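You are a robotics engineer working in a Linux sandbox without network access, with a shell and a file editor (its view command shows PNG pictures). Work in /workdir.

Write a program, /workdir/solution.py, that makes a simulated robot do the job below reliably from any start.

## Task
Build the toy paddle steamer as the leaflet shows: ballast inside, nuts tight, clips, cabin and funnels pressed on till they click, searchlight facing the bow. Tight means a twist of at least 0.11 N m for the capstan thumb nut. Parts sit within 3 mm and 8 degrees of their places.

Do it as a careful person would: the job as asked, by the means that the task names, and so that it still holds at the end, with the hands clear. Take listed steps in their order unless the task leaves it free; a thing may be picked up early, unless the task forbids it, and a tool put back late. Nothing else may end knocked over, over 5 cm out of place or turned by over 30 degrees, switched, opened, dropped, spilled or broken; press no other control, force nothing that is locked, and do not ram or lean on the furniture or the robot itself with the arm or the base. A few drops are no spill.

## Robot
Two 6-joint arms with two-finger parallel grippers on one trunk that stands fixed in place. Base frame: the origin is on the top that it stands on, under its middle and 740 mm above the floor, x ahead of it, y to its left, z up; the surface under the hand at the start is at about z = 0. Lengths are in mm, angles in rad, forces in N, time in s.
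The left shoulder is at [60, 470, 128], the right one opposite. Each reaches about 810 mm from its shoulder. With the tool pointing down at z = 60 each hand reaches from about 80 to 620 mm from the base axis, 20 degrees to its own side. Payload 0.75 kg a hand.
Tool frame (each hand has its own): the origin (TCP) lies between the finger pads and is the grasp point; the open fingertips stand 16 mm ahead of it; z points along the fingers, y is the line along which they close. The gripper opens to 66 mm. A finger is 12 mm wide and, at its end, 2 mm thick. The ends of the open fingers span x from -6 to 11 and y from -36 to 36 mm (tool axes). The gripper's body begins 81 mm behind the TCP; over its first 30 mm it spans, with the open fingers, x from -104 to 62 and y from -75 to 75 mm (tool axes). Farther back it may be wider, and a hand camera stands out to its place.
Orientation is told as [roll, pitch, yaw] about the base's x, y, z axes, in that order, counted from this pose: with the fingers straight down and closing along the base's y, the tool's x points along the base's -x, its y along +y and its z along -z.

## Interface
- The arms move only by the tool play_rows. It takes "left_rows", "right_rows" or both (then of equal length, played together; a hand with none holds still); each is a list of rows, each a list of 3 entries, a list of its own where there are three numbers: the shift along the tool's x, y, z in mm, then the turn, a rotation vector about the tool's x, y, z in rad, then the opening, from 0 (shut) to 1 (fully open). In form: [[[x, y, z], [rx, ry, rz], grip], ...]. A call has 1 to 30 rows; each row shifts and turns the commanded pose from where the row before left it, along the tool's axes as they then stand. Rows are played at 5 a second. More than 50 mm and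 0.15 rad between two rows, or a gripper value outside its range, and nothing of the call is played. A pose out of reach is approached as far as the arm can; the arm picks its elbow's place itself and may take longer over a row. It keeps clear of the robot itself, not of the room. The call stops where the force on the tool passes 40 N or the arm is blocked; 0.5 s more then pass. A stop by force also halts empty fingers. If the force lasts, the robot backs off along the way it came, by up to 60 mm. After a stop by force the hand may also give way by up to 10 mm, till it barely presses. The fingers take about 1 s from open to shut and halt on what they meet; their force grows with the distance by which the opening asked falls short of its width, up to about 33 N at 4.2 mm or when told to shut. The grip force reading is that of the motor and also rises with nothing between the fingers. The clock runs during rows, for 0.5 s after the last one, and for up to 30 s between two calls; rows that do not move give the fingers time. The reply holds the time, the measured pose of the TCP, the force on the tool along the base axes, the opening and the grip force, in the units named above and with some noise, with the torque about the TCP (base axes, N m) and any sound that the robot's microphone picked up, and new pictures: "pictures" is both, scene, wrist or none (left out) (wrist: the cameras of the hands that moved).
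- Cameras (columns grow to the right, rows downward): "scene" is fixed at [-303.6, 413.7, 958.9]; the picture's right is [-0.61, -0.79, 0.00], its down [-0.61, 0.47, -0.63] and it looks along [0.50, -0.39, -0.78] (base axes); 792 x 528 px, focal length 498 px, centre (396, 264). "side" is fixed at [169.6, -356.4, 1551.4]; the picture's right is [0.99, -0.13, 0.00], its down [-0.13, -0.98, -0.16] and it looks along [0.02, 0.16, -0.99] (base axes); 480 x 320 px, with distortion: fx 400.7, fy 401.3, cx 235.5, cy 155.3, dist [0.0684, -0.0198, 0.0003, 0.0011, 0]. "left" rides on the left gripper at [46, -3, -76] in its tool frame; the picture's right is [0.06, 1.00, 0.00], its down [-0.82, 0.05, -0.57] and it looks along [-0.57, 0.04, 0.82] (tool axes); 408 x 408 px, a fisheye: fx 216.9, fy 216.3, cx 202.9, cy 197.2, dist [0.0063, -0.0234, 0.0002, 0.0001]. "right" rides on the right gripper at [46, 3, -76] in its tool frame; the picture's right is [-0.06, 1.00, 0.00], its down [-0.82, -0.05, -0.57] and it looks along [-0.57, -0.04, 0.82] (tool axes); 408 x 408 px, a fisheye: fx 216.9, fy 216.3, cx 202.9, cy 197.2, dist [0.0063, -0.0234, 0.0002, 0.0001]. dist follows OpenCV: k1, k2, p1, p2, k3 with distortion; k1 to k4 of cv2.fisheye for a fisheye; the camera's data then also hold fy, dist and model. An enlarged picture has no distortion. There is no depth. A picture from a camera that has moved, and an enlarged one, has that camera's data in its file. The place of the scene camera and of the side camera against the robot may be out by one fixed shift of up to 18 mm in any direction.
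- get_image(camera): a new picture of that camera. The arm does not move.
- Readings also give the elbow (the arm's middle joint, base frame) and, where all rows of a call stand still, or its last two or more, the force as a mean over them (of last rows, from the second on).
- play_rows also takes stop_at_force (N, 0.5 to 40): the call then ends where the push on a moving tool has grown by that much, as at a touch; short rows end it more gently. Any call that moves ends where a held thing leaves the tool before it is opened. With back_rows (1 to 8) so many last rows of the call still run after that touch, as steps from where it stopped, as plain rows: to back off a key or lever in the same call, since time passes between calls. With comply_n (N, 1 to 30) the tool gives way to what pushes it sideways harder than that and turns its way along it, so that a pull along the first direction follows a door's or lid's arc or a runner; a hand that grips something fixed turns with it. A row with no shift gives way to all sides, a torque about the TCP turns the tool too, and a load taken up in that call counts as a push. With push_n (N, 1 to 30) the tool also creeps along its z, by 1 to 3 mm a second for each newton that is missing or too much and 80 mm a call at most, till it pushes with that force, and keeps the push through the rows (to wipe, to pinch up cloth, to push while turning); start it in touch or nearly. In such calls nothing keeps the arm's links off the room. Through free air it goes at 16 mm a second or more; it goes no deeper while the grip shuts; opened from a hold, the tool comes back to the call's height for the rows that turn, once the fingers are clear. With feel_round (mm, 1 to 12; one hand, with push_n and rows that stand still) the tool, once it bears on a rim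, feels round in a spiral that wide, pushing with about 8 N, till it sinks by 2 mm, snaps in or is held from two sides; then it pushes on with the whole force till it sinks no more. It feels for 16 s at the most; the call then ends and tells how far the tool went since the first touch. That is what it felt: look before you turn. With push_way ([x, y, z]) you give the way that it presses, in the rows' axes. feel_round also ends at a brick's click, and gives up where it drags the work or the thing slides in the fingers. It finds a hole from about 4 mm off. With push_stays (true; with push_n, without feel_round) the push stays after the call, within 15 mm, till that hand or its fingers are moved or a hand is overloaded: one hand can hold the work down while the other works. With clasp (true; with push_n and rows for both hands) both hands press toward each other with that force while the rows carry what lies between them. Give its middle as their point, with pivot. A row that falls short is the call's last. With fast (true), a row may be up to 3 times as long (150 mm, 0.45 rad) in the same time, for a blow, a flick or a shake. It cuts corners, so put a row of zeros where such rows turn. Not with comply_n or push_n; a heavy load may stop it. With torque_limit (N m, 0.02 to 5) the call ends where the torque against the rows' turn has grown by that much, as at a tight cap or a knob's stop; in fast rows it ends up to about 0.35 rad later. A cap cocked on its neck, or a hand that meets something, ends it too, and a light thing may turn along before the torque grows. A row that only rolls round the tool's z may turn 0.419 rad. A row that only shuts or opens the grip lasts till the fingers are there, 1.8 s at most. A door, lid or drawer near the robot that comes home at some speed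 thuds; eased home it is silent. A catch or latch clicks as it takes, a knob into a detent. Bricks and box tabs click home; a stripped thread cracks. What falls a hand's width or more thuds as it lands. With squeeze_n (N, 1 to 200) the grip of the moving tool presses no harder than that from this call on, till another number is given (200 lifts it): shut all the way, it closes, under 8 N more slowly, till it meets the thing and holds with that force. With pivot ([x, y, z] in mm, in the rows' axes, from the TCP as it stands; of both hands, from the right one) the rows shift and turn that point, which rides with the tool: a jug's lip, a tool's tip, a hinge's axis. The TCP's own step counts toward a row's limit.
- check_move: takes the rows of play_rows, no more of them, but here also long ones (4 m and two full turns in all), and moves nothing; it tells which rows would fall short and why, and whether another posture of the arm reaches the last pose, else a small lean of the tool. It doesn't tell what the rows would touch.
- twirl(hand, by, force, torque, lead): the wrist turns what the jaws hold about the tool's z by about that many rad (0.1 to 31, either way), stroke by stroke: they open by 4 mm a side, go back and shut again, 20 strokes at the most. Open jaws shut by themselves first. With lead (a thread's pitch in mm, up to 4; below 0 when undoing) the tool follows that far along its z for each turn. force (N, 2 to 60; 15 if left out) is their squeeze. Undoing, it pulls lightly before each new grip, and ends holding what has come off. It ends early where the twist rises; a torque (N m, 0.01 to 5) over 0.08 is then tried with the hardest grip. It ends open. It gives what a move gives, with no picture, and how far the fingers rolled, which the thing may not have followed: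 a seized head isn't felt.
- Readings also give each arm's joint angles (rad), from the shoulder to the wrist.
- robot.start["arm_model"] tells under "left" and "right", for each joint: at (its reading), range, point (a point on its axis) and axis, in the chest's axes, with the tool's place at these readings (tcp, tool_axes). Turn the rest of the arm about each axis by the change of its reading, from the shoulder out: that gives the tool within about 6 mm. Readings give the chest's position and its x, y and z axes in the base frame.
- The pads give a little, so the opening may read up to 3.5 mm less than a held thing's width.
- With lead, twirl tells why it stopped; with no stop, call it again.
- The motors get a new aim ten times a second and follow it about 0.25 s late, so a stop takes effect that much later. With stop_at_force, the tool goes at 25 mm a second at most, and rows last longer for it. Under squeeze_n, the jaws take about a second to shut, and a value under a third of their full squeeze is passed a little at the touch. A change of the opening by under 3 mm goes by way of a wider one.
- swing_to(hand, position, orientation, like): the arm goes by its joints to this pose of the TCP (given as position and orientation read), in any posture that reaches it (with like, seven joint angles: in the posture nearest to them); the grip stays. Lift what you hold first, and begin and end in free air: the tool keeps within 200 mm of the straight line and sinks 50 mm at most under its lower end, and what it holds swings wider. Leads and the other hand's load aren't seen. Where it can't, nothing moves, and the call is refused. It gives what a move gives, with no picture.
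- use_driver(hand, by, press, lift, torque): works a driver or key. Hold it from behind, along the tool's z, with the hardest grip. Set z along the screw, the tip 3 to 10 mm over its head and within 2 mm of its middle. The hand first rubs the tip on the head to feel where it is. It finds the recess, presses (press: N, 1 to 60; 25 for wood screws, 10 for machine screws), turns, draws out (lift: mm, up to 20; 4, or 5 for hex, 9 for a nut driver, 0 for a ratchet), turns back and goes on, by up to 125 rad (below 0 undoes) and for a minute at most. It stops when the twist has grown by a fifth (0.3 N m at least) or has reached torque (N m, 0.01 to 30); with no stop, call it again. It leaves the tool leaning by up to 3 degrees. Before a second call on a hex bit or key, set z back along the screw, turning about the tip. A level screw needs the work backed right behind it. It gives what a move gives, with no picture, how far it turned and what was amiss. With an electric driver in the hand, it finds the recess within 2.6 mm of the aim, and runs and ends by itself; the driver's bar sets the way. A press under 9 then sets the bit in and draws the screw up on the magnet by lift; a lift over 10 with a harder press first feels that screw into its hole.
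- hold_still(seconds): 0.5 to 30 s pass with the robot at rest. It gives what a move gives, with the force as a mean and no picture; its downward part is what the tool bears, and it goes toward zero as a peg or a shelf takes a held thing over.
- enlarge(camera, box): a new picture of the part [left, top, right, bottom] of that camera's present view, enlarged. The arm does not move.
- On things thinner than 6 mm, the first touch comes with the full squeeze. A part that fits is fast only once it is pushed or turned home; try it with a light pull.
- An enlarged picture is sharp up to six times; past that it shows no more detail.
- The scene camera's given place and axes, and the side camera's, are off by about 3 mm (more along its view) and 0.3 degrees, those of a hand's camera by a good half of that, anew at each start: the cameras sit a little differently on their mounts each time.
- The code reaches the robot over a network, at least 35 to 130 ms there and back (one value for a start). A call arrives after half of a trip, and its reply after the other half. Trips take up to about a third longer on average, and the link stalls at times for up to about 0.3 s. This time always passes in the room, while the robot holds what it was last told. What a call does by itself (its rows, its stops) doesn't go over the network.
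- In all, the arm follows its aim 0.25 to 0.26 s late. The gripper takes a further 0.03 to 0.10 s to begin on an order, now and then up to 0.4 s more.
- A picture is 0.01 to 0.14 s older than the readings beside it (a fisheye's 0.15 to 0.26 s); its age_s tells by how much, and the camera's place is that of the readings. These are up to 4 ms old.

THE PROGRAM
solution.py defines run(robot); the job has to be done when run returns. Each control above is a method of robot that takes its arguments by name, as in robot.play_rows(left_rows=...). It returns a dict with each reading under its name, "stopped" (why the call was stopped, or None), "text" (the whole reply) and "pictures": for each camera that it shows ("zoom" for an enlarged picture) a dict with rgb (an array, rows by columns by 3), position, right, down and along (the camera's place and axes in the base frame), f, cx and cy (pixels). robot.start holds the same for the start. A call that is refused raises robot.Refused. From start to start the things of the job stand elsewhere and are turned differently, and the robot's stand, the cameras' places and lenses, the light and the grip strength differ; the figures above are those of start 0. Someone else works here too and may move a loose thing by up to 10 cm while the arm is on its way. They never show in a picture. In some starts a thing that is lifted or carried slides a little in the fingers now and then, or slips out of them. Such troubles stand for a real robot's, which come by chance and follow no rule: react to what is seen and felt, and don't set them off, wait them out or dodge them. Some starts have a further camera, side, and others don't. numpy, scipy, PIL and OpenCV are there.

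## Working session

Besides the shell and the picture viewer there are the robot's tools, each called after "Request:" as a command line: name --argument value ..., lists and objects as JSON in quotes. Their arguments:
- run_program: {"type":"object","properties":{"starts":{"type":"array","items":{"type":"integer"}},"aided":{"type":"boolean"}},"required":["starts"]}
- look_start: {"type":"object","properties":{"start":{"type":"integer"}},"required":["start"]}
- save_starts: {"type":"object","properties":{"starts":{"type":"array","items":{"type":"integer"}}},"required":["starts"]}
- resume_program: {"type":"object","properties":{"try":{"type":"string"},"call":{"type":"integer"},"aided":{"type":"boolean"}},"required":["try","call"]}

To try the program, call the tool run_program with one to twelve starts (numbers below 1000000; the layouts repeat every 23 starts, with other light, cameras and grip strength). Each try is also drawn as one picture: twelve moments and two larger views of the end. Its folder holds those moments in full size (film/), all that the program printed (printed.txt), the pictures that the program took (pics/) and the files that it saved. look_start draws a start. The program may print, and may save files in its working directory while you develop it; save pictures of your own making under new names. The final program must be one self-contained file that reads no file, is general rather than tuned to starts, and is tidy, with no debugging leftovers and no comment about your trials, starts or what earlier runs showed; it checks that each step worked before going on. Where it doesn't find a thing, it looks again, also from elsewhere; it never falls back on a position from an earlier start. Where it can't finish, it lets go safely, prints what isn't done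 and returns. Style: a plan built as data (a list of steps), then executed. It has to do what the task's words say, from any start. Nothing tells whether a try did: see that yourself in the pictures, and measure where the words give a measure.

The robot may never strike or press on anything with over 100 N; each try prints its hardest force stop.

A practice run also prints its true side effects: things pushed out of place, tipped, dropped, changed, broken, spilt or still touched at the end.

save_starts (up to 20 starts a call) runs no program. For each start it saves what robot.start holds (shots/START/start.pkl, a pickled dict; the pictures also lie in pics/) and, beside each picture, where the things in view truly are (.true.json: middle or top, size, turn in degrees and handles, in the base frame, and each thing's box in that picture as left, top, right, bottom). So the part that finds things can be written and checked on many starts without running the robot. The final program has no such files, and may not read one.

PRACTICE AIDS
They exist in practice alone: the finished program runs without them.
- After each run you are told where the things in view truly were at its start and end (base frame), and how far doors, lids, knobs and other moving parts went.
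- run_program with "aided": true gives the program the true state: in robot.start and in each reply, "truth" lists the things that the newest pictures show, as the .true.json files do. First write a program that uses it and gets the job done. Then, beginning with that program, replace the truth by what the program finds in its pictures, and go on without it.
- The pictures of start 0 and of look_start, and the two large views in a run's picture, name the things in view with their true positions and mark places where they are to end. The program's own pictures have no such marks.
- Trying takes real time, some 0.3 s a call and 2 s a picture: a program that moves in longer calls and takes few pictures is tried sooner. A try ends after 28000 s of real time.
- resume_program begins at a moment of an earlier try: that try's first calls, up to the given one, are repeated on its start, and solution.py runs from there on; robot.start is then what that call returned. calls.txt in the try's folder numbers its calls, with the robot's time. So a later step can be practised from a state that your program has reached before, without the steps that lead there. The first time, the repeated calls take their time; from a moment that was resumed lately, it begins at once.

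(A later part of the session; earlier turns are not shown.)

```bash
cd /workdir; cat src/d_arm.py
```

```text
# ---------------------------------------------------------------- arms

STIFFNESS = np.array([160.0, 200.0, 400.0, 58.0, 145.0, 14.0]) * 1000   # N mm per rad, joint by joint
SLACK = np.array([1.8, 16.0, 6.0, 1.5, 2.2, 2.0]) / 1000                # half of each joint's friction band, rad
OFFSET_SPREAD = np.array([1.0, 2.0, 2.0, 3.0, 3.0, 3.0]) * DEG          # how far the joints may be from their readings
FULL_OPENING = 66.0


class Trouble(Exception):
    """A step cannot go on as planned."""


class Lost(Trouble):
    """The part has left the fingers."""


class Listening:
    """The robot, with a count of the snap fits that its microphone has heard take and come loose."""

    def __init__(self, robot):
        self.robot, self.start, self.snaps, self.pops = robot, robot.start, 0, 0

    def call(self, control, **arguments):
        try:
            reply = getattr(self.robot, control)(**arguments)
        except self.robot.Refused as refusal:
            raise Trouble(f"the robot refuses: {refusal}") from refusal
        heard = " ".join(line for line in reply.get("text", "").splitlines() if line.startswith("heard"))
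        self.snaps += heard.count("snap")
        self.pops += heard.count("pop")
        return reply

    def picture(self, camera, box=None):
        if box is None:
            return self.call("get_image", camera=camera)["pictures"][camera]
        return self.call("enlarge", camera=camera, box=box)["pictures"]["zoom"]


def turned(axis, angles):
    c, s = np.cos(angles), np.sin(angles)
    R = np.zeros(np.shape(angles) + (3, 3))
    i, j = (axis + 1) % 3, (axis + 2) % 3
    R[..., axis, axis], R[..., i, i], R[..., j, j], R[..., j, i], R[..., i, j] = 1, c, c, s, -s
    return R


class Chain:
    """Base turn, two links and a roll-pitch-roll wrist. All joints at zero point straight up."""

    def __init__(self, model, chest, tool):
        used = [i for i, axis in enumerate(model["axis"]) if norm(np.array(axis)) > 0.5]
        points = apply(chest, np.array(model["point"])[used])
        self.shoulder = points[1]
        self.upper, self.fore = norm(points[2] - points[1]), norm(points[4] - points[2])
        self.hand = norm(apply(chest, model["tcp"]) - points[4])
        rest = np.array(model["at"])[used]
        signs = np.sign(np.sum(self.jacobian(self.solve(tool))[3:].T * np.array(model["axis"])[used], axis=1))
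        q = self.solve(tool, signs * rest)
        limits = q[:, None] + signs[:, None] * (np.array(model["range"])[used] - rest[:, None])
        self.low, self.high = limits.min(axis=1), limits.max(axis=1)
        self.joints = lambda readings: q + signs * (np.array(readings)[used] - rest)

    def frames(self, q):
        """Each joint's axes after its turn, and the elbow, wrist and tool points."""
        axes = [turned(2, q[..., 0])]
        for i, axis in enumerate((1, 1, 2, 1, 2), 1):
            axes.append(axes[-1] @ turned(axis, q[..., i]))
        elbow = self.shoulder + self.upper * axes[1][..., 2]
        wrist = elbow + self.fore * axes[2][..., 2]
        return axes, elbow, wrist, wrist + self.hand * axes[5][..., 2]

    def forward(self, q):
        axes, _, _, tip = self.frames(q)
        T = np.zeros(q.shape[:-1] + (4, 4))
        T[..., :3, :3], T[..., :3, 3], T[..., 3, 3] = axes[5], tip, 1
        return T

    def jacobian(self, q, point=None):
        axes, elbow, wrist, tip = self.frames(q)
        spins = np.array([R[:, k] for R, k in zip(axes, (2, 1, 1, 2, 1, 2))])
        pivots = np.array([self.shoulder, self.shoulder, elbow, wrist, wrist, wrist])
        return np.c_[np.cross(spins, (tip if point is None else point) - pivots), spins].T

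    def solve(self, T, near=None):
        """Joint angles for tool poses, elbow up; not a number where they are out of reach."""
        w = T[..., :3, 3] - self.hand * T[..., :3, 2] - self.shoulder
        cosine = (np.sum(w ** 2, axis=-1) - self.upper ** 2 - self.fore ** 2) / (2 * self.upper * self.fore)
        bend = np.where(np.abs(cosine) < 1, np.arccos(np.clip(cosine, -1, 1)), np.nan)
        turn = np.arctan2(w[..., 1], w[..., 0])
        lean = (np.arctan2(np.hypot(w[..., 0], w[..., 1]), w[..., 2])
                - np.arctan2(self.fore * np.sin(bend), self.upper + self.fore * cosine))
        R = np.swapaxes(turned(2, turn) @ turned(1, lean + bend), -1, -2) @ T[..., :3, :3]
        q = np.stack([turn, lean, bend, np.arctan2(R[..., 1, 2], R[..., 0, 2]),
                      np.arccos(np.clip(R[..., 2, 2], -1, 1)), np.arctan2(R[..., 2, 1], -R[..., 2, 0])], axis=-1)
        return q if near is None else near + wrap(q - near)

    def room(self, q):
        """How far the joints are from their limits and from stretched postures, in rad; below 0 if beyond."""
        room = np.minimum(q - np.maximum(self.low, [-2.1, -9, 0.3, -1.6, 0.2, -9]),
                          np.minimum(self.high, [2.1, 9, 9, 1.6, 9, 9]) - q).min(axis=-1)
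        return np.nan_to_num(room, nan=-1.0)

    def elbow_corners(self, q):
        """Two points at the upper arm's far end, which stands out behind the elbow."""
        axes, elbow, _, _ = self.frames(q)
        return elbow[..., None, :] + np.array([[-59, 25, -12], [-59, -25, -12]]) @ np.swapaxes(axes[1], -1, -2)


def between(A, B, count):
    """Poses along the straight way from A to B, without A."""
    step = gap(A, B)
    return np.array([nudged(A, step * k / count) for k in range(1, count + 1)])


class Arm:
    """One arm. Poses and joint angles are the true ones as far as the offsets are known."""

    def __init__(self, robot, side):
        self.robot, self.side, start = robot, side, robot.start
        chest = pose(start["chest position"], np.array(start["chest axes"]).T)
        self.chain = Chain(start["arm_model"][side], chest, self.told_pose(start))
        self.lens = View(start["pictures"][side])
        self.told_mount = inv(self.told_pose(start)) @ self.lens.T
        self.mount = self.told_mount.copy()
        self.offsets = np.zeros(6)
        self.opening, self.wood = 1.0, None
        self.read(start)
        self.forget_aim()

    def told_pose(self, reply):
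        axes = Rotation.from_euler("xyz", reply[self.side + "_orientation"]).as_matrix() @ DOWNWARD
        return pose(reply[self.side + "_position"], axes)

    def read(self, reply):
        angles = self.chain.joints(reply[self.side + "_joint angles"])
        solved = self.chain.solve(self.told_pose(reply), angles)
        self.told = solved if np.all(np.abs(solved - angles) < 0.05) else angles
        self.width = reply[self.side + "_gripper_width"]
        self.force = np.array(reply.get(self.side + "_mean force", reply[self.side + "_force"]))
        self.twist = -self.told_pose(reply)[:3, 2] @ reply[self.side + "_wrist_torque"]
        self.reply = reply  # dev
        trace(self)  # dev

    @property
    def q(self):
        return self.told + self.offsets

    @property
    def tool(self):
        return self.chain.forward(self.q)

    def wound_up(self):
        """How far the motors' aim lies beyond the first three joints, from the force they report."""
        wrist = self.chain.frames(self.told)[2]
        return -self.chain.jacobian(self.told, wrist)[:3].T @ self.force / STIFFNESS

    def forget_aim(self):
        """After a stop the motors' aim is no longer the one sent: reckon it anew."""
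        self.aim = self.told + self.wound_up()
        self.edges = np.array([-SLACK, SLACK])
        self.heading = np.zeros(6)

    def send(self, aims, rest=1, **options):
        """Play the motors' aims, one a row where the row limits allow it. Returns why it stopped, if it did."""
        rows, before = [], self.chain.forward(self.aim)
        for T in self.chain.forward(np.array(aims)):
            step = gap(before, T)
            count = int(max(norm(step[:3]) / 49, norm(step[3:]) / 0.147)) + 1
            for after in between(before, T, count):
                row = inv(before) @ after
                rows.append([row[:3, 3].tolist(), rotvec(row).tolist(), self.opening])
                before = after
        return self.play(rows, aims[-1], rest, **options)

    def roll(self, angle, pace=0.41, rest=2, **options):
        """Turn the last joint alone, by at most the pace a row."""
        count = int(abs(angle) / pace) + 1
        self.heading[5] = np.sign(angle)
        rows = [[[0, 0, 0], [0, 0, angle / count], self.opening]] * count
        return self.play(rows, self.aim + angle * np.eye(6)[5], rest, **options)

    def play(self, rows, aim, rest, **options):
        rows = rows + [[[0, 0, 0], [0, 0, 0], self.opening]] * rest
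        for first in range(0, len(rows), 30):
            reply = self.robot.call("play_rows", **{self.side + "_rows": rows[first:first + 30]}, **options)
            self.aim = np.array(aim)
            self.read(reply)
            if reply["stopped"]:
                self.forget_aim()
                return reply["stopped"]
        if np.any(np.abs(self.aim - self.told - self.wound_up()) > 0.15):
            self.forget_aim()
        return None

    def follow(self, path, rest=1, free=True):
        """Go along joint angles, always aiming past them by the friction that is in the way."""
        path, start = np.array(path) - self.offsets, self.told
        heading, lead, aims, turns = self.heading, self.aim - self.told, [], np.zeros(6, bool)
        moving = np.zeros(6, bool)
        for before, after in zip([start, *path], path):
            ahead = (after if len(path) > 12 else path[-1]) - before
            now = np.abs(ahead) > 0.0003
            turns = np.where(now, np.sign(ahead) != heading, turns) | (turns & (len(path) <= 12))
            heading = np.where(now, np.sign(ahead), heading)
            lead = np.where(now, np.where(heading > 0, self.edges[1], self.edges[0]), lead)
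            moving |= now
            if not aims and turns.any():
                aims.append(start + lead)
            aims.append(after + lead)
        self.heading = heading
        stopped = self.send(aims, rest)
        if free and not stopped and self.heading.any():
            self.learn_friction(moving, turns & (np.abs(path[-1] - start) < 0.06))
        return stopped

    def learn_friction(self, moved, turned_back):
        """A joint that has just moved rests at one edge of its friction band."""
        for j in np.flatnonzero(moved):
            this = int(self.heading[j] > 0)
            change = self.aim[j] - self.told[j] - self.edges[this, j]
            width = self.edges[1, j] - self.edges[0, j] + self.heading[j] * change * turned_back[j]
            self.edges[this, j] += change
            self.edges[1 - this, j] = self.edges[this, j] - self.heading[j] * np.clip(width, 0.6 * SLACK[j], 3 * SLACK[j])

    def line(self, T, speed=150.0, rest=2, free=True):
        step = gap(self.tool, T)
        count = int(max(norm(step[:3]), 300 * norm(step[3:])) / (0.2 * speed)) + 1
        path = self.chain.solve(between(self.tool, T, count), self.q)
        if self.chain.room(path[-1]) < -0.1 or np.isnan(path).any():
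            raise Trouble("a pose is out of reach")
        return self.follow(path, rest, free)

    def settle(self, T, within=1.2, speed=60.0, tries=3):
        """Bring the tool to a pose, correcting until the readings agree."""
        for _ in range(tries):
            if self.line(T, speed, rest=3):
                raise Trouble("the arm was stopped on its way")
            miss = gap(self.tool, T)
            if max(norm(miss[:3]), 80 * norm(miss[3:])) < within:
                break

    def rise(self, height):
        """Go straight up, or by the shoulder where the arm cannot."""
        try:
            self.line(lifted(self.tool, height), speed=80)
        except Trouble:
            self.dip(self.tool[:3, 3], -height)

    def wrist_turn(self, point, step):
        """The turns of the wrist's joints that shift a point of the tool in x and y and turn the tool about z."""
        return np.r_[0, 0, 0, np.linalg.solve(self.chain.jacobian(self.q, point)[[0, 1, 5], 3:], step)]

    def nudge(self, point, step):
        """A fine correction by the wrist alone, whose joints have the least friction."""
        return self.follow([self.q + self.wrist_turn(point, step)], rest=3)

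    def relax(self):
        """Take the aim of the shoulder and elbow into the middle of their friction, where they do not creep."""
        middle = self.told + self.edges.mean(axis=0)
        self.send([self.aim + (middle - self.aim) * [0, 1, 0.5, 0, 0, 0]], rest=2)

    def way_down(self, point):
        """How a point of the tool moves per mm that it sinks when the shoulder alone turns, and that turn."""
        swing = self.chain.jacobian(self.q, point)[:3, 1]
        return swing / -swing[2], -1 / swing[2]

    def dip(self, point, depth, straight_after=np.inf, rest=3):
        """Lower or raise a point of the tool by the shoulder alone: with the other joints at rest it strays least.

        Past a given depth the wrist makes up for the shoulder's arc.
        """
        way, turn = self.way_down(point)
        sunk = np.linspace(0, depth, int(abs(depth) / 4) + 2)
        aims = self.aim + np.maximum(sunk - straight_after, 0)[:, None] * self.wrist_turn(point, [-way[0], -way[1], 0])
        aims[:, 1] = self.told[1] + self.edges[int(depth > 0), 1] + sunk * turn
        self.heading[1] = np.sign(depth)
        return self.send(aims, rest)

    def wiggle(self, point, angle):
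        """Turn to and fro about the upright through a point, so that a part bearing on a rim can slide in."""
        turn = self.wrist_turn(point, [0, 0, angle])
        self.heading = np.zeros(6)
        return self.send([self.aim + share * turn for share in (0.5, 1, 1, 0, -1, -1, 0, 0.6, 0, -0.3, 0)], rest=3)

    def pressing(self, point, force):
        """The motors' aim at which the tool, resting as it is, pushes with a force at a point."""
        lead = self.chain.jacobian(self.q, point)[:3].T @ force / STIFFNESS
        return self.told + self.edges.mean(axis=0) + lead + np.clip(lead, -SLACK, SLACK)

    def press(self, point, newtons, rest=3):
        self.heading = np.zeros(6)
        return self.send(np.linspace(self.aim, self.pressing(point, -newtons * UP), 5)[1:], rest)

    def ease(self):
        """Stop pushing, and stay."""
        self.heading = np.zeros(6)
        self.send(np.linspace(self.aim, self.told + self.edges.mean(axis=0), 3)[1:])

    def grip(self, width, **options):
        self.opening = float(np.clip(width / FULL_OPENING, 0, 1))
        self.send([self.aim], **options)

    def camera(self, q=None):
        return self.chain.forward(self.q if q is None else q) @ self.mount

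    def fingers(self):
        return [(mesh, self.tool @ at(y=side * self.width / 2)) for mesh, side in zip(FINGERS, (1, -1))]

    def links(self):
        """Rough bodies of the whole arm, which hide the table from the fixed camera."""
        axes, elbow, _, tip = self.chain.frames(self.q)
        origins = self.chain.shoulder, self.chain.shoulder, elbow, tip
        return [(mesh, pose(origin, axes[k])) for mesh, origin, k in zip(LINKS, origins, (0, 1, 2, 5))]

    def placed(self, picture):
        view = View(picture, self.wood)
        view.told = self.chain.solve(view.T @ inv(self.told_mount), self.told)
        if not np.all(np.abs(view.told - self.told) < 0.05):
            view.told = self.told
        view.T, view.fingers = self.camera(view.told + self.offsets), self.fingers()
        return view

    def look(self, points=None, margin=6.0):
        """A picture of the hand's camera: the whole of it, or enlarged round some points."""
        self.lens.T = self.camera()
        box = None if points is None else self.lens.box(points, margin)
        whole = box is None or box[2] - box[0] > 0.75 * self.lens.size[0]
        return self.placed(self.robot.picture(self.side, None if whole else box))
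```

```bash
cd /workdir; cat src/f_bench.py src/e_search.py src/g_survey.py
```

```text
# ---------------------------------------------------------------- what is where, and the ways round it

POSTS = np.array([(0, 0, 52, 45), (0, 0, 42, 100), (-15, 0, 24, 500),      # the robot's own: x, y, radius, top
                  (60, 470, 112, 25), (60, 470, 75, 190), (60, -470, 112, 25), (60, -470, 75, 190)], float)
ALCOVE = np.array([[-420.0, -312.0], [375.0, 988.0]])   # the table's corners, between walls, from the fittings tray
SHELF_HEIGHT = 640.0
SURE = 0.68
LEANS = np.array([0, 10, -10, 20, -20, 30, -30, 40, -40, 50, -50]) * DEG


def distance_to(cells):
    """How far each cell of the table is from the nearest of these, in mm."""
    return 5 * np.minimum(cv2.distanceTransform((~cells).astype(np.uint8), cv2.DIST_L2, 3), 200)


def on_map(values, points):
    """A map of the table, read at some points."""
    return sample(values.astype(np.float32), (points[..., 1::-1] - TABLE[0, 0, 1::-1]) / 5)


def hand_balls(opening):
    """Balls (x, y, z, radius in the tool's frame) that cover the hand."""
    sections = [(16.7, -1.5, 9, 0, 1, 0), (9, -4.5, 10.5, 0.7, 5, 0.3), (0, -8, 12, 1.5, 10, 1), (-10, -11, 13, 3, 15, 2),
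                (-23, -15, 15, 5, 21, 3), (-38, -22, 25, 6, 24, 4), (-55, -28, 28, 7, 28, 6)]
    fingers = [(x, side * (opening / 2 + y), z, r) for z, x0, x1, y0, y1, r in sections
               for x in np.linspace(x0, x1, 3 if z > -20 else 4) for y in (y0, y1) for side in (1, -1)]
    body = [(x, y, -89, 14) for x in np.linspace(-27, 54, 5) for y in np.linspace(-67, 67, 8)]
    bump = [(x, y, -97, 16) for x in (-50, -72, -94) for y in (-18, 0, 18)]
    return np.array(fingers + body + bump + [(52, 0, -84, 22), (0, 0, -135, 50), (0, 0, -200, 45)])


def grasp_pose(name, yaw, lean):
    """The tool's pose in the frame of a part that it holds."""
    kind = KINDS[name]
    pad = 0.0 if name == "nut" else 3.0
    return at(0, 0, kind.height, yaw) @ pose(axes=rot([0, lean, 0]) @ DOWNWARD) @ at(-pad, 0, kind.deep - FINGER_LENGTH)


def roomy_opening(name):
    return min(KINDS[name].width + (8 if name == "ballast" else 11), FULL_OPENING)


def variants(name):
    """Turns about z that leave a part as it is."""
    order = 24 if name == "crown" else KINDS[name].order or 24
    return np.array([at(yaw=k * 2 * PI / order) for k in range(order)])


class Bench:
    """The things on the table, and which of its cells have been seen bare."""

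    def __init__(self):
        self.things, self.walls = [], np.array([[-100.0, -570.0], [670.0, 570.0]])
        self.bare = np.zeros(TABLE.shape[:2], bool)
        self.clutter = np.full(TABLE.shape[:2], 999.0, np.float32)
        self.shunned = []

    def named(self, name):
        return [thing for thing in self.things if thing.name == name]

    def loose(self):
        return [thing for thing in self.things if thing.name in PARTS and thing.place is None]

    def screens(self, without=()):
        return [thing.screen for thing in self.things if thing not in without and thing.score >= 0.5]

    def wanted(self):
        return [name for name in PARTS if sum(thing.score >= SURE for thing in self.named(name)) < KINDS[name].count]

    def likeliest(self, name):
        """The loose parts of a kind, without the rivals that are left over."""
        ranked = sorted(self.named(name), key=lambda thing: (thing.place is None, -thing.score))
        return [thing for thing in ranked[:KINDS[name].count] if thing.place is None]

    def search(self, view, screens=(), region=None, names=None):
        """Look for the parts that are missing or in doubt, large ones first; the likeliest and one rival are kept."""
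        names = self.wanted() if names is None else names
        for group in (PARTS[:4], PARTS[4:]):
            sure = [thing for thing in self.things if thing.score >= SURE]
            found = [thing for name in group if name in names for thing in hunt(view, name, sure, screens, region)
                     if self.to_posts(thing.middle) > 0 and self.to_walls(thing.middle) > 20]
            doubtful = [thing for thing in self.things if thing.score < SURE]
            self.things = sure
            for thing in sorted(found + doubtful, key=lambda thing: -thing.score):
                kin = self.named(thing.name)
                needed = len(kin) < KINDS[thing.name].count
                rival = len(kin) == KINDS[thing.name].count and thing.score > max(0.55, min(other.score for other in kin) - 0.15)
                if thing.score > 0.4 and (needed or rival) and not any(
                        thing.overlaps(other) for other in self.things if not other.name.endswith("tray")):
                    self.things.append(thing)

    def mark_bare(self, view, screens=()):
        on_tray = np.zeros(self.bare.shape, bool)
        for tray in self.named("hull tray") + self.named("fittings tray"):
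            on_tray |= np.all(np.abs(apply(inv(tray.T), TABLE)[..., :2]) < (156, 141), axis=-1)
        small = view.shrunk(view.size[0] / 800)
        pixels = small.project(TABLE)
        wood, grey = (sample(small.paint(name), pixels) > 0.3 for name in ("wood", "grey"))
        bare = (wood | (grey & on_tray & (sample(small.paint("black"), pixels) < 0.9))) & small.shows(pixels)
        bare &= norm(TABLE - view.T[:3, 3]) < 2 * view.T[2, 3]
        bare[bare] = in_sight(view, TABLE[bare], screens)
        self.bare |= bare

    def unexplained(self, margin, least):
        """Patches, at least so many cells wide, that were neither seen bare nor lie at a known thing."""
        cells = ~self.bare & (self.clearance(TABLE + UP * 12, trays=False, clutter=False, doubts=False) > margin)
        return cv2.morphologyEx(cells.astype(np.uint8), cv2.MORPH_OPEN, np.ones((least, least))) > 0

    def mark_clutter(self):
        """Whatever else stands at the back of the table is taken to be tall."""
        self.clutter = distance_to(self.unexplained(25, 6) & (TABLE[..., 0] > self.walls[1, 0] - 125))

    def to_walls(self, points):
        return np.minimum((self.walls[1] - points[..., :2]).min(axis=-1), points[..., 1] - self.walls[0, 1])

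    @staticmethod
    def to_posts(points):
        return np.min([np.maximum(norm(points[..., :2] - (x, y)) - radius, points[..., 2] - top) for x, y, radius, top in POSTS], axis=0)

    def elbow_room(self, arm, q):
        return self.to_walls(arm.chain.elbow_corners(q)).min(axis=-1) - 32

    def clearance(self, points, without=(), trays=True, clutter=True, doubts=True):
        """The distance from points to the nearest thing, post or wall; exact up to 60 mm."""
        flat = points.reshape(-1, 3)
        room = np.min([self.to_walls(flat), self.to_posts(flat), SHELF_HEIGHT - flat[:, 2]], axis=0)
        if clutter:
            room = np.minimum(room, np.maximum(on_map(self.clutter, flat) - 5, flat[:, 2] - 170))
        for thing in self.things:
            if thing in without or (thing.name.endswith("tray") and not trays) or (thing.score < SURE and not doubts):
                continue
            local = apply(inv(thing.T), flat)
            low, high = thing.mesh.boxes[:, 0].min(axis=0), thing.mesh.boxes[:, 1].max(axis=0)
            near = np.flatnonzero(norm(np.maximum(np.maximum(low - local, local - high), 0)) < np.minimum(room, 60))
            room[near] = np.minimum(room[near], thing.distance(flat[near]))
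        return room.reshape(points.shape[:-1])

    def margins(self, tools, balls, without=()):
        """For each tool pose, the room that each ball has."""
        points = balls[:, :3] @ np.swapaxes(tools[..., :3, :3], -1, -2) + tools[..., None, :3, 3]
        return np.minimum(self.clearance(points, without), points[..., 2] + 2) - balls[:, 3]

    def costs(self, arm, tools, opening, rise, without=()):
        """How awkward it is to come down onto each tool pose: near the joints' limits or things, or tried in vain."""
        tools = np.array(tools)
        flat = tools.reshape(-1, 4, 4)
        stages = np.repeat(flat[:, None], 3, axis=1)
        stages[..., 2, 3] += [0, min(rise, 25), rise]
        q = arm.chain.solve(stages)
        room = np.minimum(arm.chain.room(q), np.nan_to_num(self.elbow_room(arm, q)) / 150).min(axis=1)
        cost = np.where(room > 0.03, (np.maximum(0.3 - room, 0) / 0.15) ** 2, np.inf)
        fit = np.flatnonzero(np.isfinite(cost))
        if len(fit):
            balls = hand_balls(opening)
            margin = self.margins(stages[fit, :2], balls, without).min(axis=1)
            wanted = 3 + 0.7 * np.minimum(balls[:, 3], 10)
            cost[fit] += np.sum(0.4 * np.clip(1 - margin / wanted, 0, 1) ** 2 + 3 * np.maximum(-margin, 0), axis=1)
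            cost[fit] += 0.03 * q[fit, 0, 5] ** 2
        for T in self.shunned:
            cost += 5 * (norm(flat[:, :3, 3] - T[:3, 3]) < 25) * (norm((flat - T)[:, :3, :3].reshape(-1, 9)) < 0.4)
        return cost.reshape(tools.shape[:-2])

    def grasp_costs(self, arm, name, T, rise, without=(), leans=LEANS):
        """Costs by lean and yaw of holding a part at pose T."""
        grasps = np.array([[grasp_pose(name, yaw, lean) for yaw in KINDS[name].yaws] for lean in leans])
        return self.costs(arm, T @ grasps, roomy_opening(name), rise, without) + (leans[:, None] / (20 * DEG)) ** 2

    def route(self, arm, goal, load=None):
        """Joint angles from here to the goal, as low as leaves room for the hand and what it carries."""
        balls = hand_balls(FULL_OPENING)
        balls = balls if load is None else np.r_[balls, load]
        start, best = arm.q, None
        ends = self.margins(arm.chain.forward(np.array([start, goal])), balls).min(axis=1)
        for swing_in, height, pull_in in itertools.product((0, 1), (0, 150, 190, 230, 270, 310, 350), (1.0, 0.8, 1.4)):
            corners = [raised(arm.chain, q, height, pull_in) for q in (start, goal)]
            inward = [q + (np.clip(q[0], *sorted(-np.sign(arm.chain.shoulder[1]) * np.array([0.35, 1.0]))) - q[0]) * np.eye(6)[0]
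                      for q in corners]
            corners = [start, corners[0], *inward * swing_in, corners[1], goal]
            legs = [steps(arm.chain, a, b) for a, b in zip(corners, corners[1:])]
            path = np.concatenate([steps(arm.chain, a, b, 0.5) for a, b in zip(corners, corners[1:])])
            tools = arm.chain.forward(path)
            away = norm(tools[:, None, :2, 3] - arm.chain.forward(np.array([start, goal]))[:, :2, 3])
            lowest = (tools[:, 2:3, :3] @ balls[:, :3].T)[:, 0].min(axis=1) + tools[:, 2, 3]
            needed = np.minimum(np.min(ends - 4 + 0.5 * away, axis=1), 25)
            spare = min(np.min(self.margins(tools, balls).min(axis=1) - needed),
                        np.min(lowest - np.minimum(1.2 * away.min(axis=1), 100)),
                        3 * (self.elbow_room(arm, path).min() - min(self.elbow_room(arm, np.array([start, goal])).min() - 2, 10)))
            if best is None or spare > best[0]:
                best = spare, np.concatenate([np.r_[leg, leg[-1:]] for leg, a in zip(legs, corners) if norm(leg[-1] - a) > 1e-6] or legs)
            if spare >= 0:
                break
        if best[0] < 0: log("route", spare=best[0], start=start, goal=goal, side=arm.side)  # dev
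        if best[0] < -20:
            raise Trouble("there is no clear way for the arm")
        return best[1]

    def viewpoints(self, arm, point, distance, leans=(0, 15, -15, 30, -30, 45, -45)):
        """Joint angles from which the hand's camera sees a point beyond the fingertips, and their leans."""
        turns = [(yaw, lean * DEG) for lean in leans for yaw in np.arange(16) * PI / 8]
        stand_off = at(*(-arm.mount[:3, 3] - distance * unit(np.array([-0.08, 0, 1]))))
        tools = np.array([at(*point, yaw) @ pose(axes=rot([0, lean, 0]) @ DOWNWARD) @ stand_off for yaw, lean in turns])
        q = arm.chain.solve(tools)
        fit = np.flatnonzero((arm.chain.room(q) > 0.08) & (self.elbow_room(arm, q) > 15))
        fit = fit[self.margins(tools[fit], hand_balls(FULL_OPENING)).min(axis=1) > 30] if len(fit) else fit
        return q[fit], np.abs(turns)[fit, 1]

    def relay_spots(self, thing, arms):
        """Bare places that these arms reach, the best first; for each, the poses in which the thing has room there."""
        floor = np.minimum(self.side_room(TABLE, thing), distance_to(self.unexplained(10, 4)))
        grid, order = TABLE[16:110:2, ::2].reshape(-1, 3), KINDS[thing.name].order
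        yaws = np.arange(0, 360 / order, 30) * DEG if order in (1, 2, 4) else np.zeros(1)
        rim = thing.mesh.points[np.argmax(thing.mesh.points[:, :2] @ circle(1, 16).T, axis=0)]
        footprint = np.r_[rim, (rim + np.roll(rim, 1, axis=0)) / 2, thing.mesh.spots[:50]]
        room = np.array([on_map(floor, grid[:, None] + apply(at(yaw=yaw), footprint)).min(axis=1) for yaw in yaws])
        reach = np.array([norm(grid[:, :2] - arm.chain.shoulder[:2]) for arm in arms])
        worth = np.minimum(room.max(axis=0), 45) - 0.4 * np.maximum(reach.max(axis=0) - 490, 0) - 0.4 * np.maximum(260 - reach.min(axis=0), 0)
        worth = worth - 0.01 * norm(grid - thing.T[:3, 3]) - 1000 * (room.max(axis=0) < 6)
        for _ in range(6):
            best = np.argmax(worth)
            if worth[best] > -100:
                yield [at(*grid[best, :2], floor_level(grid[best], self.things), yaw) for yaw in yaws[room[:, best] >= 6]]
            worth[norm(grid - grid[best]) < 45] = -1000

    def side_room(self, points, without):
        """The level distance from points on a floor to whatever stands on it."""
        room = np.minimum(self.to_walls(points) - 40, self.to_posts(points))
        for thing in self.things:
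            boxes = thing.mesh.boxes[thing.mesh.boxes[:, 1, 2] > 5] if thing.name.endswith("tray") else thing.mesh.boxes
            local = apply(inv(thing.T), points)[..., None, :2]
            if thing is not without:
                room = np.minimum(room, norm(np.maximum(np.maximum(boxes[:, 0, :2] - local, local - boxes[:, 1, :2]), 0)).min(axis=-1))
        return room


def raised(chain, q, height, pull_in):
    """The posture with the tool lifted to a height, and its reach scaled as asked or as far as needed."""
    T = chain.forward(q)
    if T[2, 3] >= height and pull_in == 1:
        return q
    out = (T[:3, 3] - chain.shoulder) * [1, 1, 0]
    for share in np.arange(np.clip(pull_in, min(280 / norm(out), 1), max(400 / norm(out), 1)), 0.5, -0.04):
        lift = chain.solve(pose(T[:3, 3] - (1 - share) * out + max(height - T[2, 3], 0) * UP, T[:3, :3]), q)
        if chain.room(lift) > min(chain.room(q), 0.1) - 0.03:
            return lift
    return q - [0, 0.3, 0, 0, 0, 0]


def steps(chain, a, b, share=1.0):
    """Joint angles from a to b, without a, no farther apart than a share of the longest row."""
    tools = chain.forward(np.linspace(a, b, 9))
    length = max(norm(np.diff(tools[:, :3, 3], axis=0)).max() / 44, norm(np.diff(tools[:, :3, :3], axis=0).reshape(8, 9)).max() / 0.195)
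    return np.linspace(a, b, int(8 * length / share) + 2)[1:]


# ---------------------------------------------------------------- finding things in pictures

class Thing:
    """Something on the table at pose T. A fitted part also has its place in the boat's frame."""

    def __init__(self, name, T, score=1.0):
        self.name, self.mesh, self.T, self.score = name, MESHES[name], T, score
        self.place, self.tight = None, False

    @property
    def body(self):
        return self.mesh, self.T

    @property
    def screen(self):
        """The body as it hides others; a tray is sunk a little, lest its floor hide what stands on it."""
        return self.mesh, lifted(self.T, -3.5 if self.name.endswith("tray") else 0)

    @property
    def middle(self):
        return apply(self.T, self.mesh.middle)

    def distance(self, points):
        """From points to the boxes round this thing; below 0 inside."""
        local = apply(inv(self.T), points)[..., None, :]
        out = np.maximum(self.mesh.boxes[:, 0] - local, local - self.mesh.boxes[:, 1])
        return (norm(np.maximum(out, 0)) + np.minimum(out.max(axis=-1), 0)).min(axis=-1)

    def overlaps(self, other):
        return any(np.mean(a.distance(apply(b.T, b.mesh.spots[:60])) < -1.5) > 0.15 for a, b in ((self, other), (other, self)))


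def floor_level(point, things):
    """The height of the tray, or of the part of the boat, that is under a point."""
    levels = [0.0]
    for thing in things:
        local, (low, high) = apply(inv(thing.T), point), np.swapaxes(thing.mesh.boxes, 0, 1)
        if thing.name.endswith("tray") and np.all(np.abs(local[:2]) < (151, 136)):
            levels.append(4.0)
        elif thing.place is not None:
            under = np.all((low[:, :2] < local[:2]) & (local[:2] < high[:, :2]), axis=1) & (high[:, 2] < local[2] + 8)
            levels.extend(thing.T[2, 3] + high[under, 2])
    return max(levels)


def turnings(name):
    """Upright attitudes of a kind of thing that look different."""
    order = KINDS[name].order
    if name in ("leaflet", "hull tray", "fittings tray"):
        return [at(yaw=a * DEG) for a in range(-20, 21, 5)]
    return [at(yaw=a * DEG) for a in np.arange(0, 360 / order, 7.5)] if order else [at()]


def places_to_try(view, name, things, screens, region):
    """Points at the height of the thing's middle round which the picture shows its paint."""
    kind, mesh = KINDS[name], MESHES[name]
    grid = TABLE.reshape(-1, 3) + mesh.middle[2] * UP
    if region is not None:
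        grid = grid[norm(grid[:, :2] - region[0][:2]) < region[1]]
    grid = grid[view.shows(view.project(grid), 0)]
    if not len(grid):
        return grid
    small = view.cache.setdefault("small", view.shrunk(np.median([view.scale(p) for p in grid[::97]]) / 0.7))
    pixels, scale = small.project(grid), small.scale(np.median(grid, axis=0))
    paint = small.paint(kind.paint)
    if kind.paint == "black":
        size = 2 * int(22 * scale) + 1
        paint = paint - cv2.morphologyEx(paint, cv2.MORPH_OPEN, np.ones((size, size)))
    if kind.paint == "tan":
        size = 2 * int(90 * scale) + 1
        paint = paint * np.minimum(3 * cv2.blur(small.paint("grey"), (size, size)), 1)
    size = 2 * int(np.ptp(mesh.points, axis=0).min() / 4 * scale) + 1
    grid = grid[sample(cv2.blur(paint, (size, size)), pixels) > 0.4]
    if kind.paint in ("white", "steel"):
        size = 2 * int(mesh.radius / 2 * scale) + 1
        grid = grid[sample(cv2.blur(sum(edge_maps(small)), (size, size)), small.project(grid)) > 0.12]
    return grid[in_sight(view, grid, screens)]


def judge(view, name, T, screens, floor, belief=firmness(8, 2, 1.5, 8)):
    """Fit a guess to the picture; the thing's score tells how well edges and paint agree."""
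    mesh = MESHES[name]
    middle, grain = apply(T, mesh.middle), max(mesh.radius / 25, 0.8)
    part = view.crop(middle, mesh.radius + 4 * grain).shrunk(view.scale(middle) * grain / 2.5)
    fit = Fit([part], alone(mesh), T, belief, screens=screens, reach=(2.5 * grain, grain), count=200)
    paint, share = paint_match(part, mesh, fit.T, screens)
    if KINDS[name].paint in ("red", "yellow", "black"):
        paint *= 1 - 0.7 * spill(part, mesh, fit.T, KINDS[name].paint)
    if name == "ballast":
        paint *= min(0.3 + spill(part, mesh, fit.T, "wood or grey" if floor else "wood"), 1.0)
    return Thing(name, fit.T, min(fit.support, fit.all_round, 1.0) * paint * min(share / 0.6, 1.0))


def hunt(view, name, things, screens=(), region=None, attitudes=None):
    """Likely poses of a kind of thing in a view, apart from the things that are known."""
    mesh, found = MESHES[name], []
    screens = list(screens) + [thing.screen for thing in things]
    seeds = places_to_try(view, name, things, screens, region)
    while len(seeds):
        reach = max(0.09 * norm(seeds[0] - view.T[:3, 3]), mesh.radius)
        near = seeds[norm(seeds - seeds[0]) < 1.6 * reach]
        middle = (near.min(axis=0) + near.max(axis=0)) / 2
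        radius = np.abs(near - middle).max() + 0.3 * mesh.radius + 4
        seeds = seeds[norm(seeds - seeds[0]) >= 1.6 * reach]
        poses = []
        for A in attitudes or turnings(name):
            points = apply(A, mesh.points)
            foot = np.r_[apply(A, mesh.middle)[:2], points[:, 2].min()]
            poses.append(at(*middle[:2], floor_level(middle, things) + KINDS[name].perch) @ at(*-foot) @ A)
        for rank in slide(view, mesh, poses, radius, peaks=8 if mesh.radius > 100 else 1 + (radius > mesh.radius), rivals=3):
            tried = [judge(view, name, T, screens, floor_level(T[:3, 3], things))
                     for score, T in rank if score > max(0.1, 0.7 * rank[0][0])]
            found += sorted(tried, key=lambda thing: -thing.score)[:1]
    kept = []
    for thing in sorted(found, key=lambda thing: -thing.score):
        if not any(norm(thing.middle - other.middle) < mesh.radius for other in kept) \
                and not any(thing.overlaps(other) for other in things if not other.name.endswith("tray")):
            kept.append(thing)
    return kept


# ---------------------------------------------------------------- survey and calibration

class Calibration:
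    """The arms' joint offsets and the hull's pose that best explain what the hands' cameras saw of the hull."""

    def __init__(self, arms, hull):
        self.arms, self.hull, self.guess = arms, hull, hull.T
        self.sightings, self.unknowns = [], np.zeros(6 * len(arms) + 3)
        self.mounts = {arm: firmness(1.5, 1.5, 0.15, 0.15) for arm in arms}

    def fit_mount(self, arm, view):
        """Where the camera sits on the hand, from the open fingertips in its picture."""
        tips = [(mesh, inv(arm.mount) @ at(y=side * FULL_OPENING / 2)) for mesh, side in zip(FINGERTIPS, (1, -1))]
        view = copy.copy(view)
        view.T = arm.mount
        fit = Fit([view], tips, arm.mount, self.mounts[arm], reach=(4, 3, 2, 1, 0.7))
        if fit.support > 0.8:
            arm.mount = arm.mount @ inv(fit.T) @ arm.mount
            self.mounts[arm] = self.mounts[arm] + fit.information * 0.2

    def add(self, arm, view):
        """Take in a picture of the hull, if the hull shows clearly in it."""
        self.fit_mount(arm, view)
        view.T = arm.camera(view.told + arm.offsets)
        view.balance()
        rated = []
        for spread in (0, 4, 8):
            for x, y in circle(spread * DEG, 1 + 2 * spread):
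                start = view.T @ pose(axes=rot([x, y, 0])) @ inv(view.T) @ self.hull.T
                fit = Fit([view], alone(self.hull.mesh), start, firmness(40, 20, 6, 10), screens=view.fingers,
                          reach=(14, 10, 7, 5, 3, 2, 1.5), count=250)
                paint, share = paint_match(view, self.hull.mesh, fit.T, view.fingers)
                rated.append((min(fit.support, paint + 0.2) * (share > 0.3 and fit.seen >= 100), fit))
            score, fit = max(rated, key=lambda item: item[0])
            if score > 0.8:
                break
        log("sighting", score=score, support=fit.support, paint=paint_match(view, self.hull.mesh, fit.T, view.fingers), spread=spread)  # dev
        if score < 0.7:
            return False
        lever = np.linalg.inv(np.eye(6) + np.pad(np.cross(np.eye(3), view.T[:3, 3] - fit.T[:3, 3]), ((0, 3), (3, 0))))
        spread = 3 * lever @ np.linalg.inv(fit.information + firmness(40, 20, 6, 10)) @ lever.T
        spread += np.linalg.inv(firmness(0.5, 0.5, 0.15, 0.15))
        self.sightings.append((arm, view.told, inv(fit.T) @ view.T, np.linalg.inv(np.linalg.cholesky(spread))))
        self.solve()
        if np.any(np.abs(arm.offsets) > 4 * OFFSET_SPREAD):
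            self.sightings.pop()
            self.solve()
            return False
        return True

    def misses(self, unknowns):
        hull = nudged(self.guess, np.r_[unknowns[-3:-1], 0, 0, 0, unknowns[-1]])
        offsets = dict(zip(self.arms, unknowns[:-3].reshape(-1, 6)))
        misses = [weigh @ gap(hull @ camera, arm.camera(told + offsets[arm])) for arm, told, camera, weigh in self.sightings]
        misses = [miss / (1 + np.mean(miss ** 2) / 9) ** 0.25 for miss in misses]
        return np.concatenate(misses + [unknowns / np.r_[np.tile(OFFSET_SPREAD, len(self.arms)), 12, 12, 0.5 * DEG]])

    def solve(self):
        self.unknowns = least_squares(self.misses, self.unknowns, x_scale="jac").x
        self.hull.T = nudged(self.guess, np.r_[self.unknowns[-3:-1], 0, 0, 0, self.unknowns[-1]])
        for arm, offsets in zip(self.arms, self.unknowns[:-3].reshape(-1, 6)):
            arm.offsets = offsets
```

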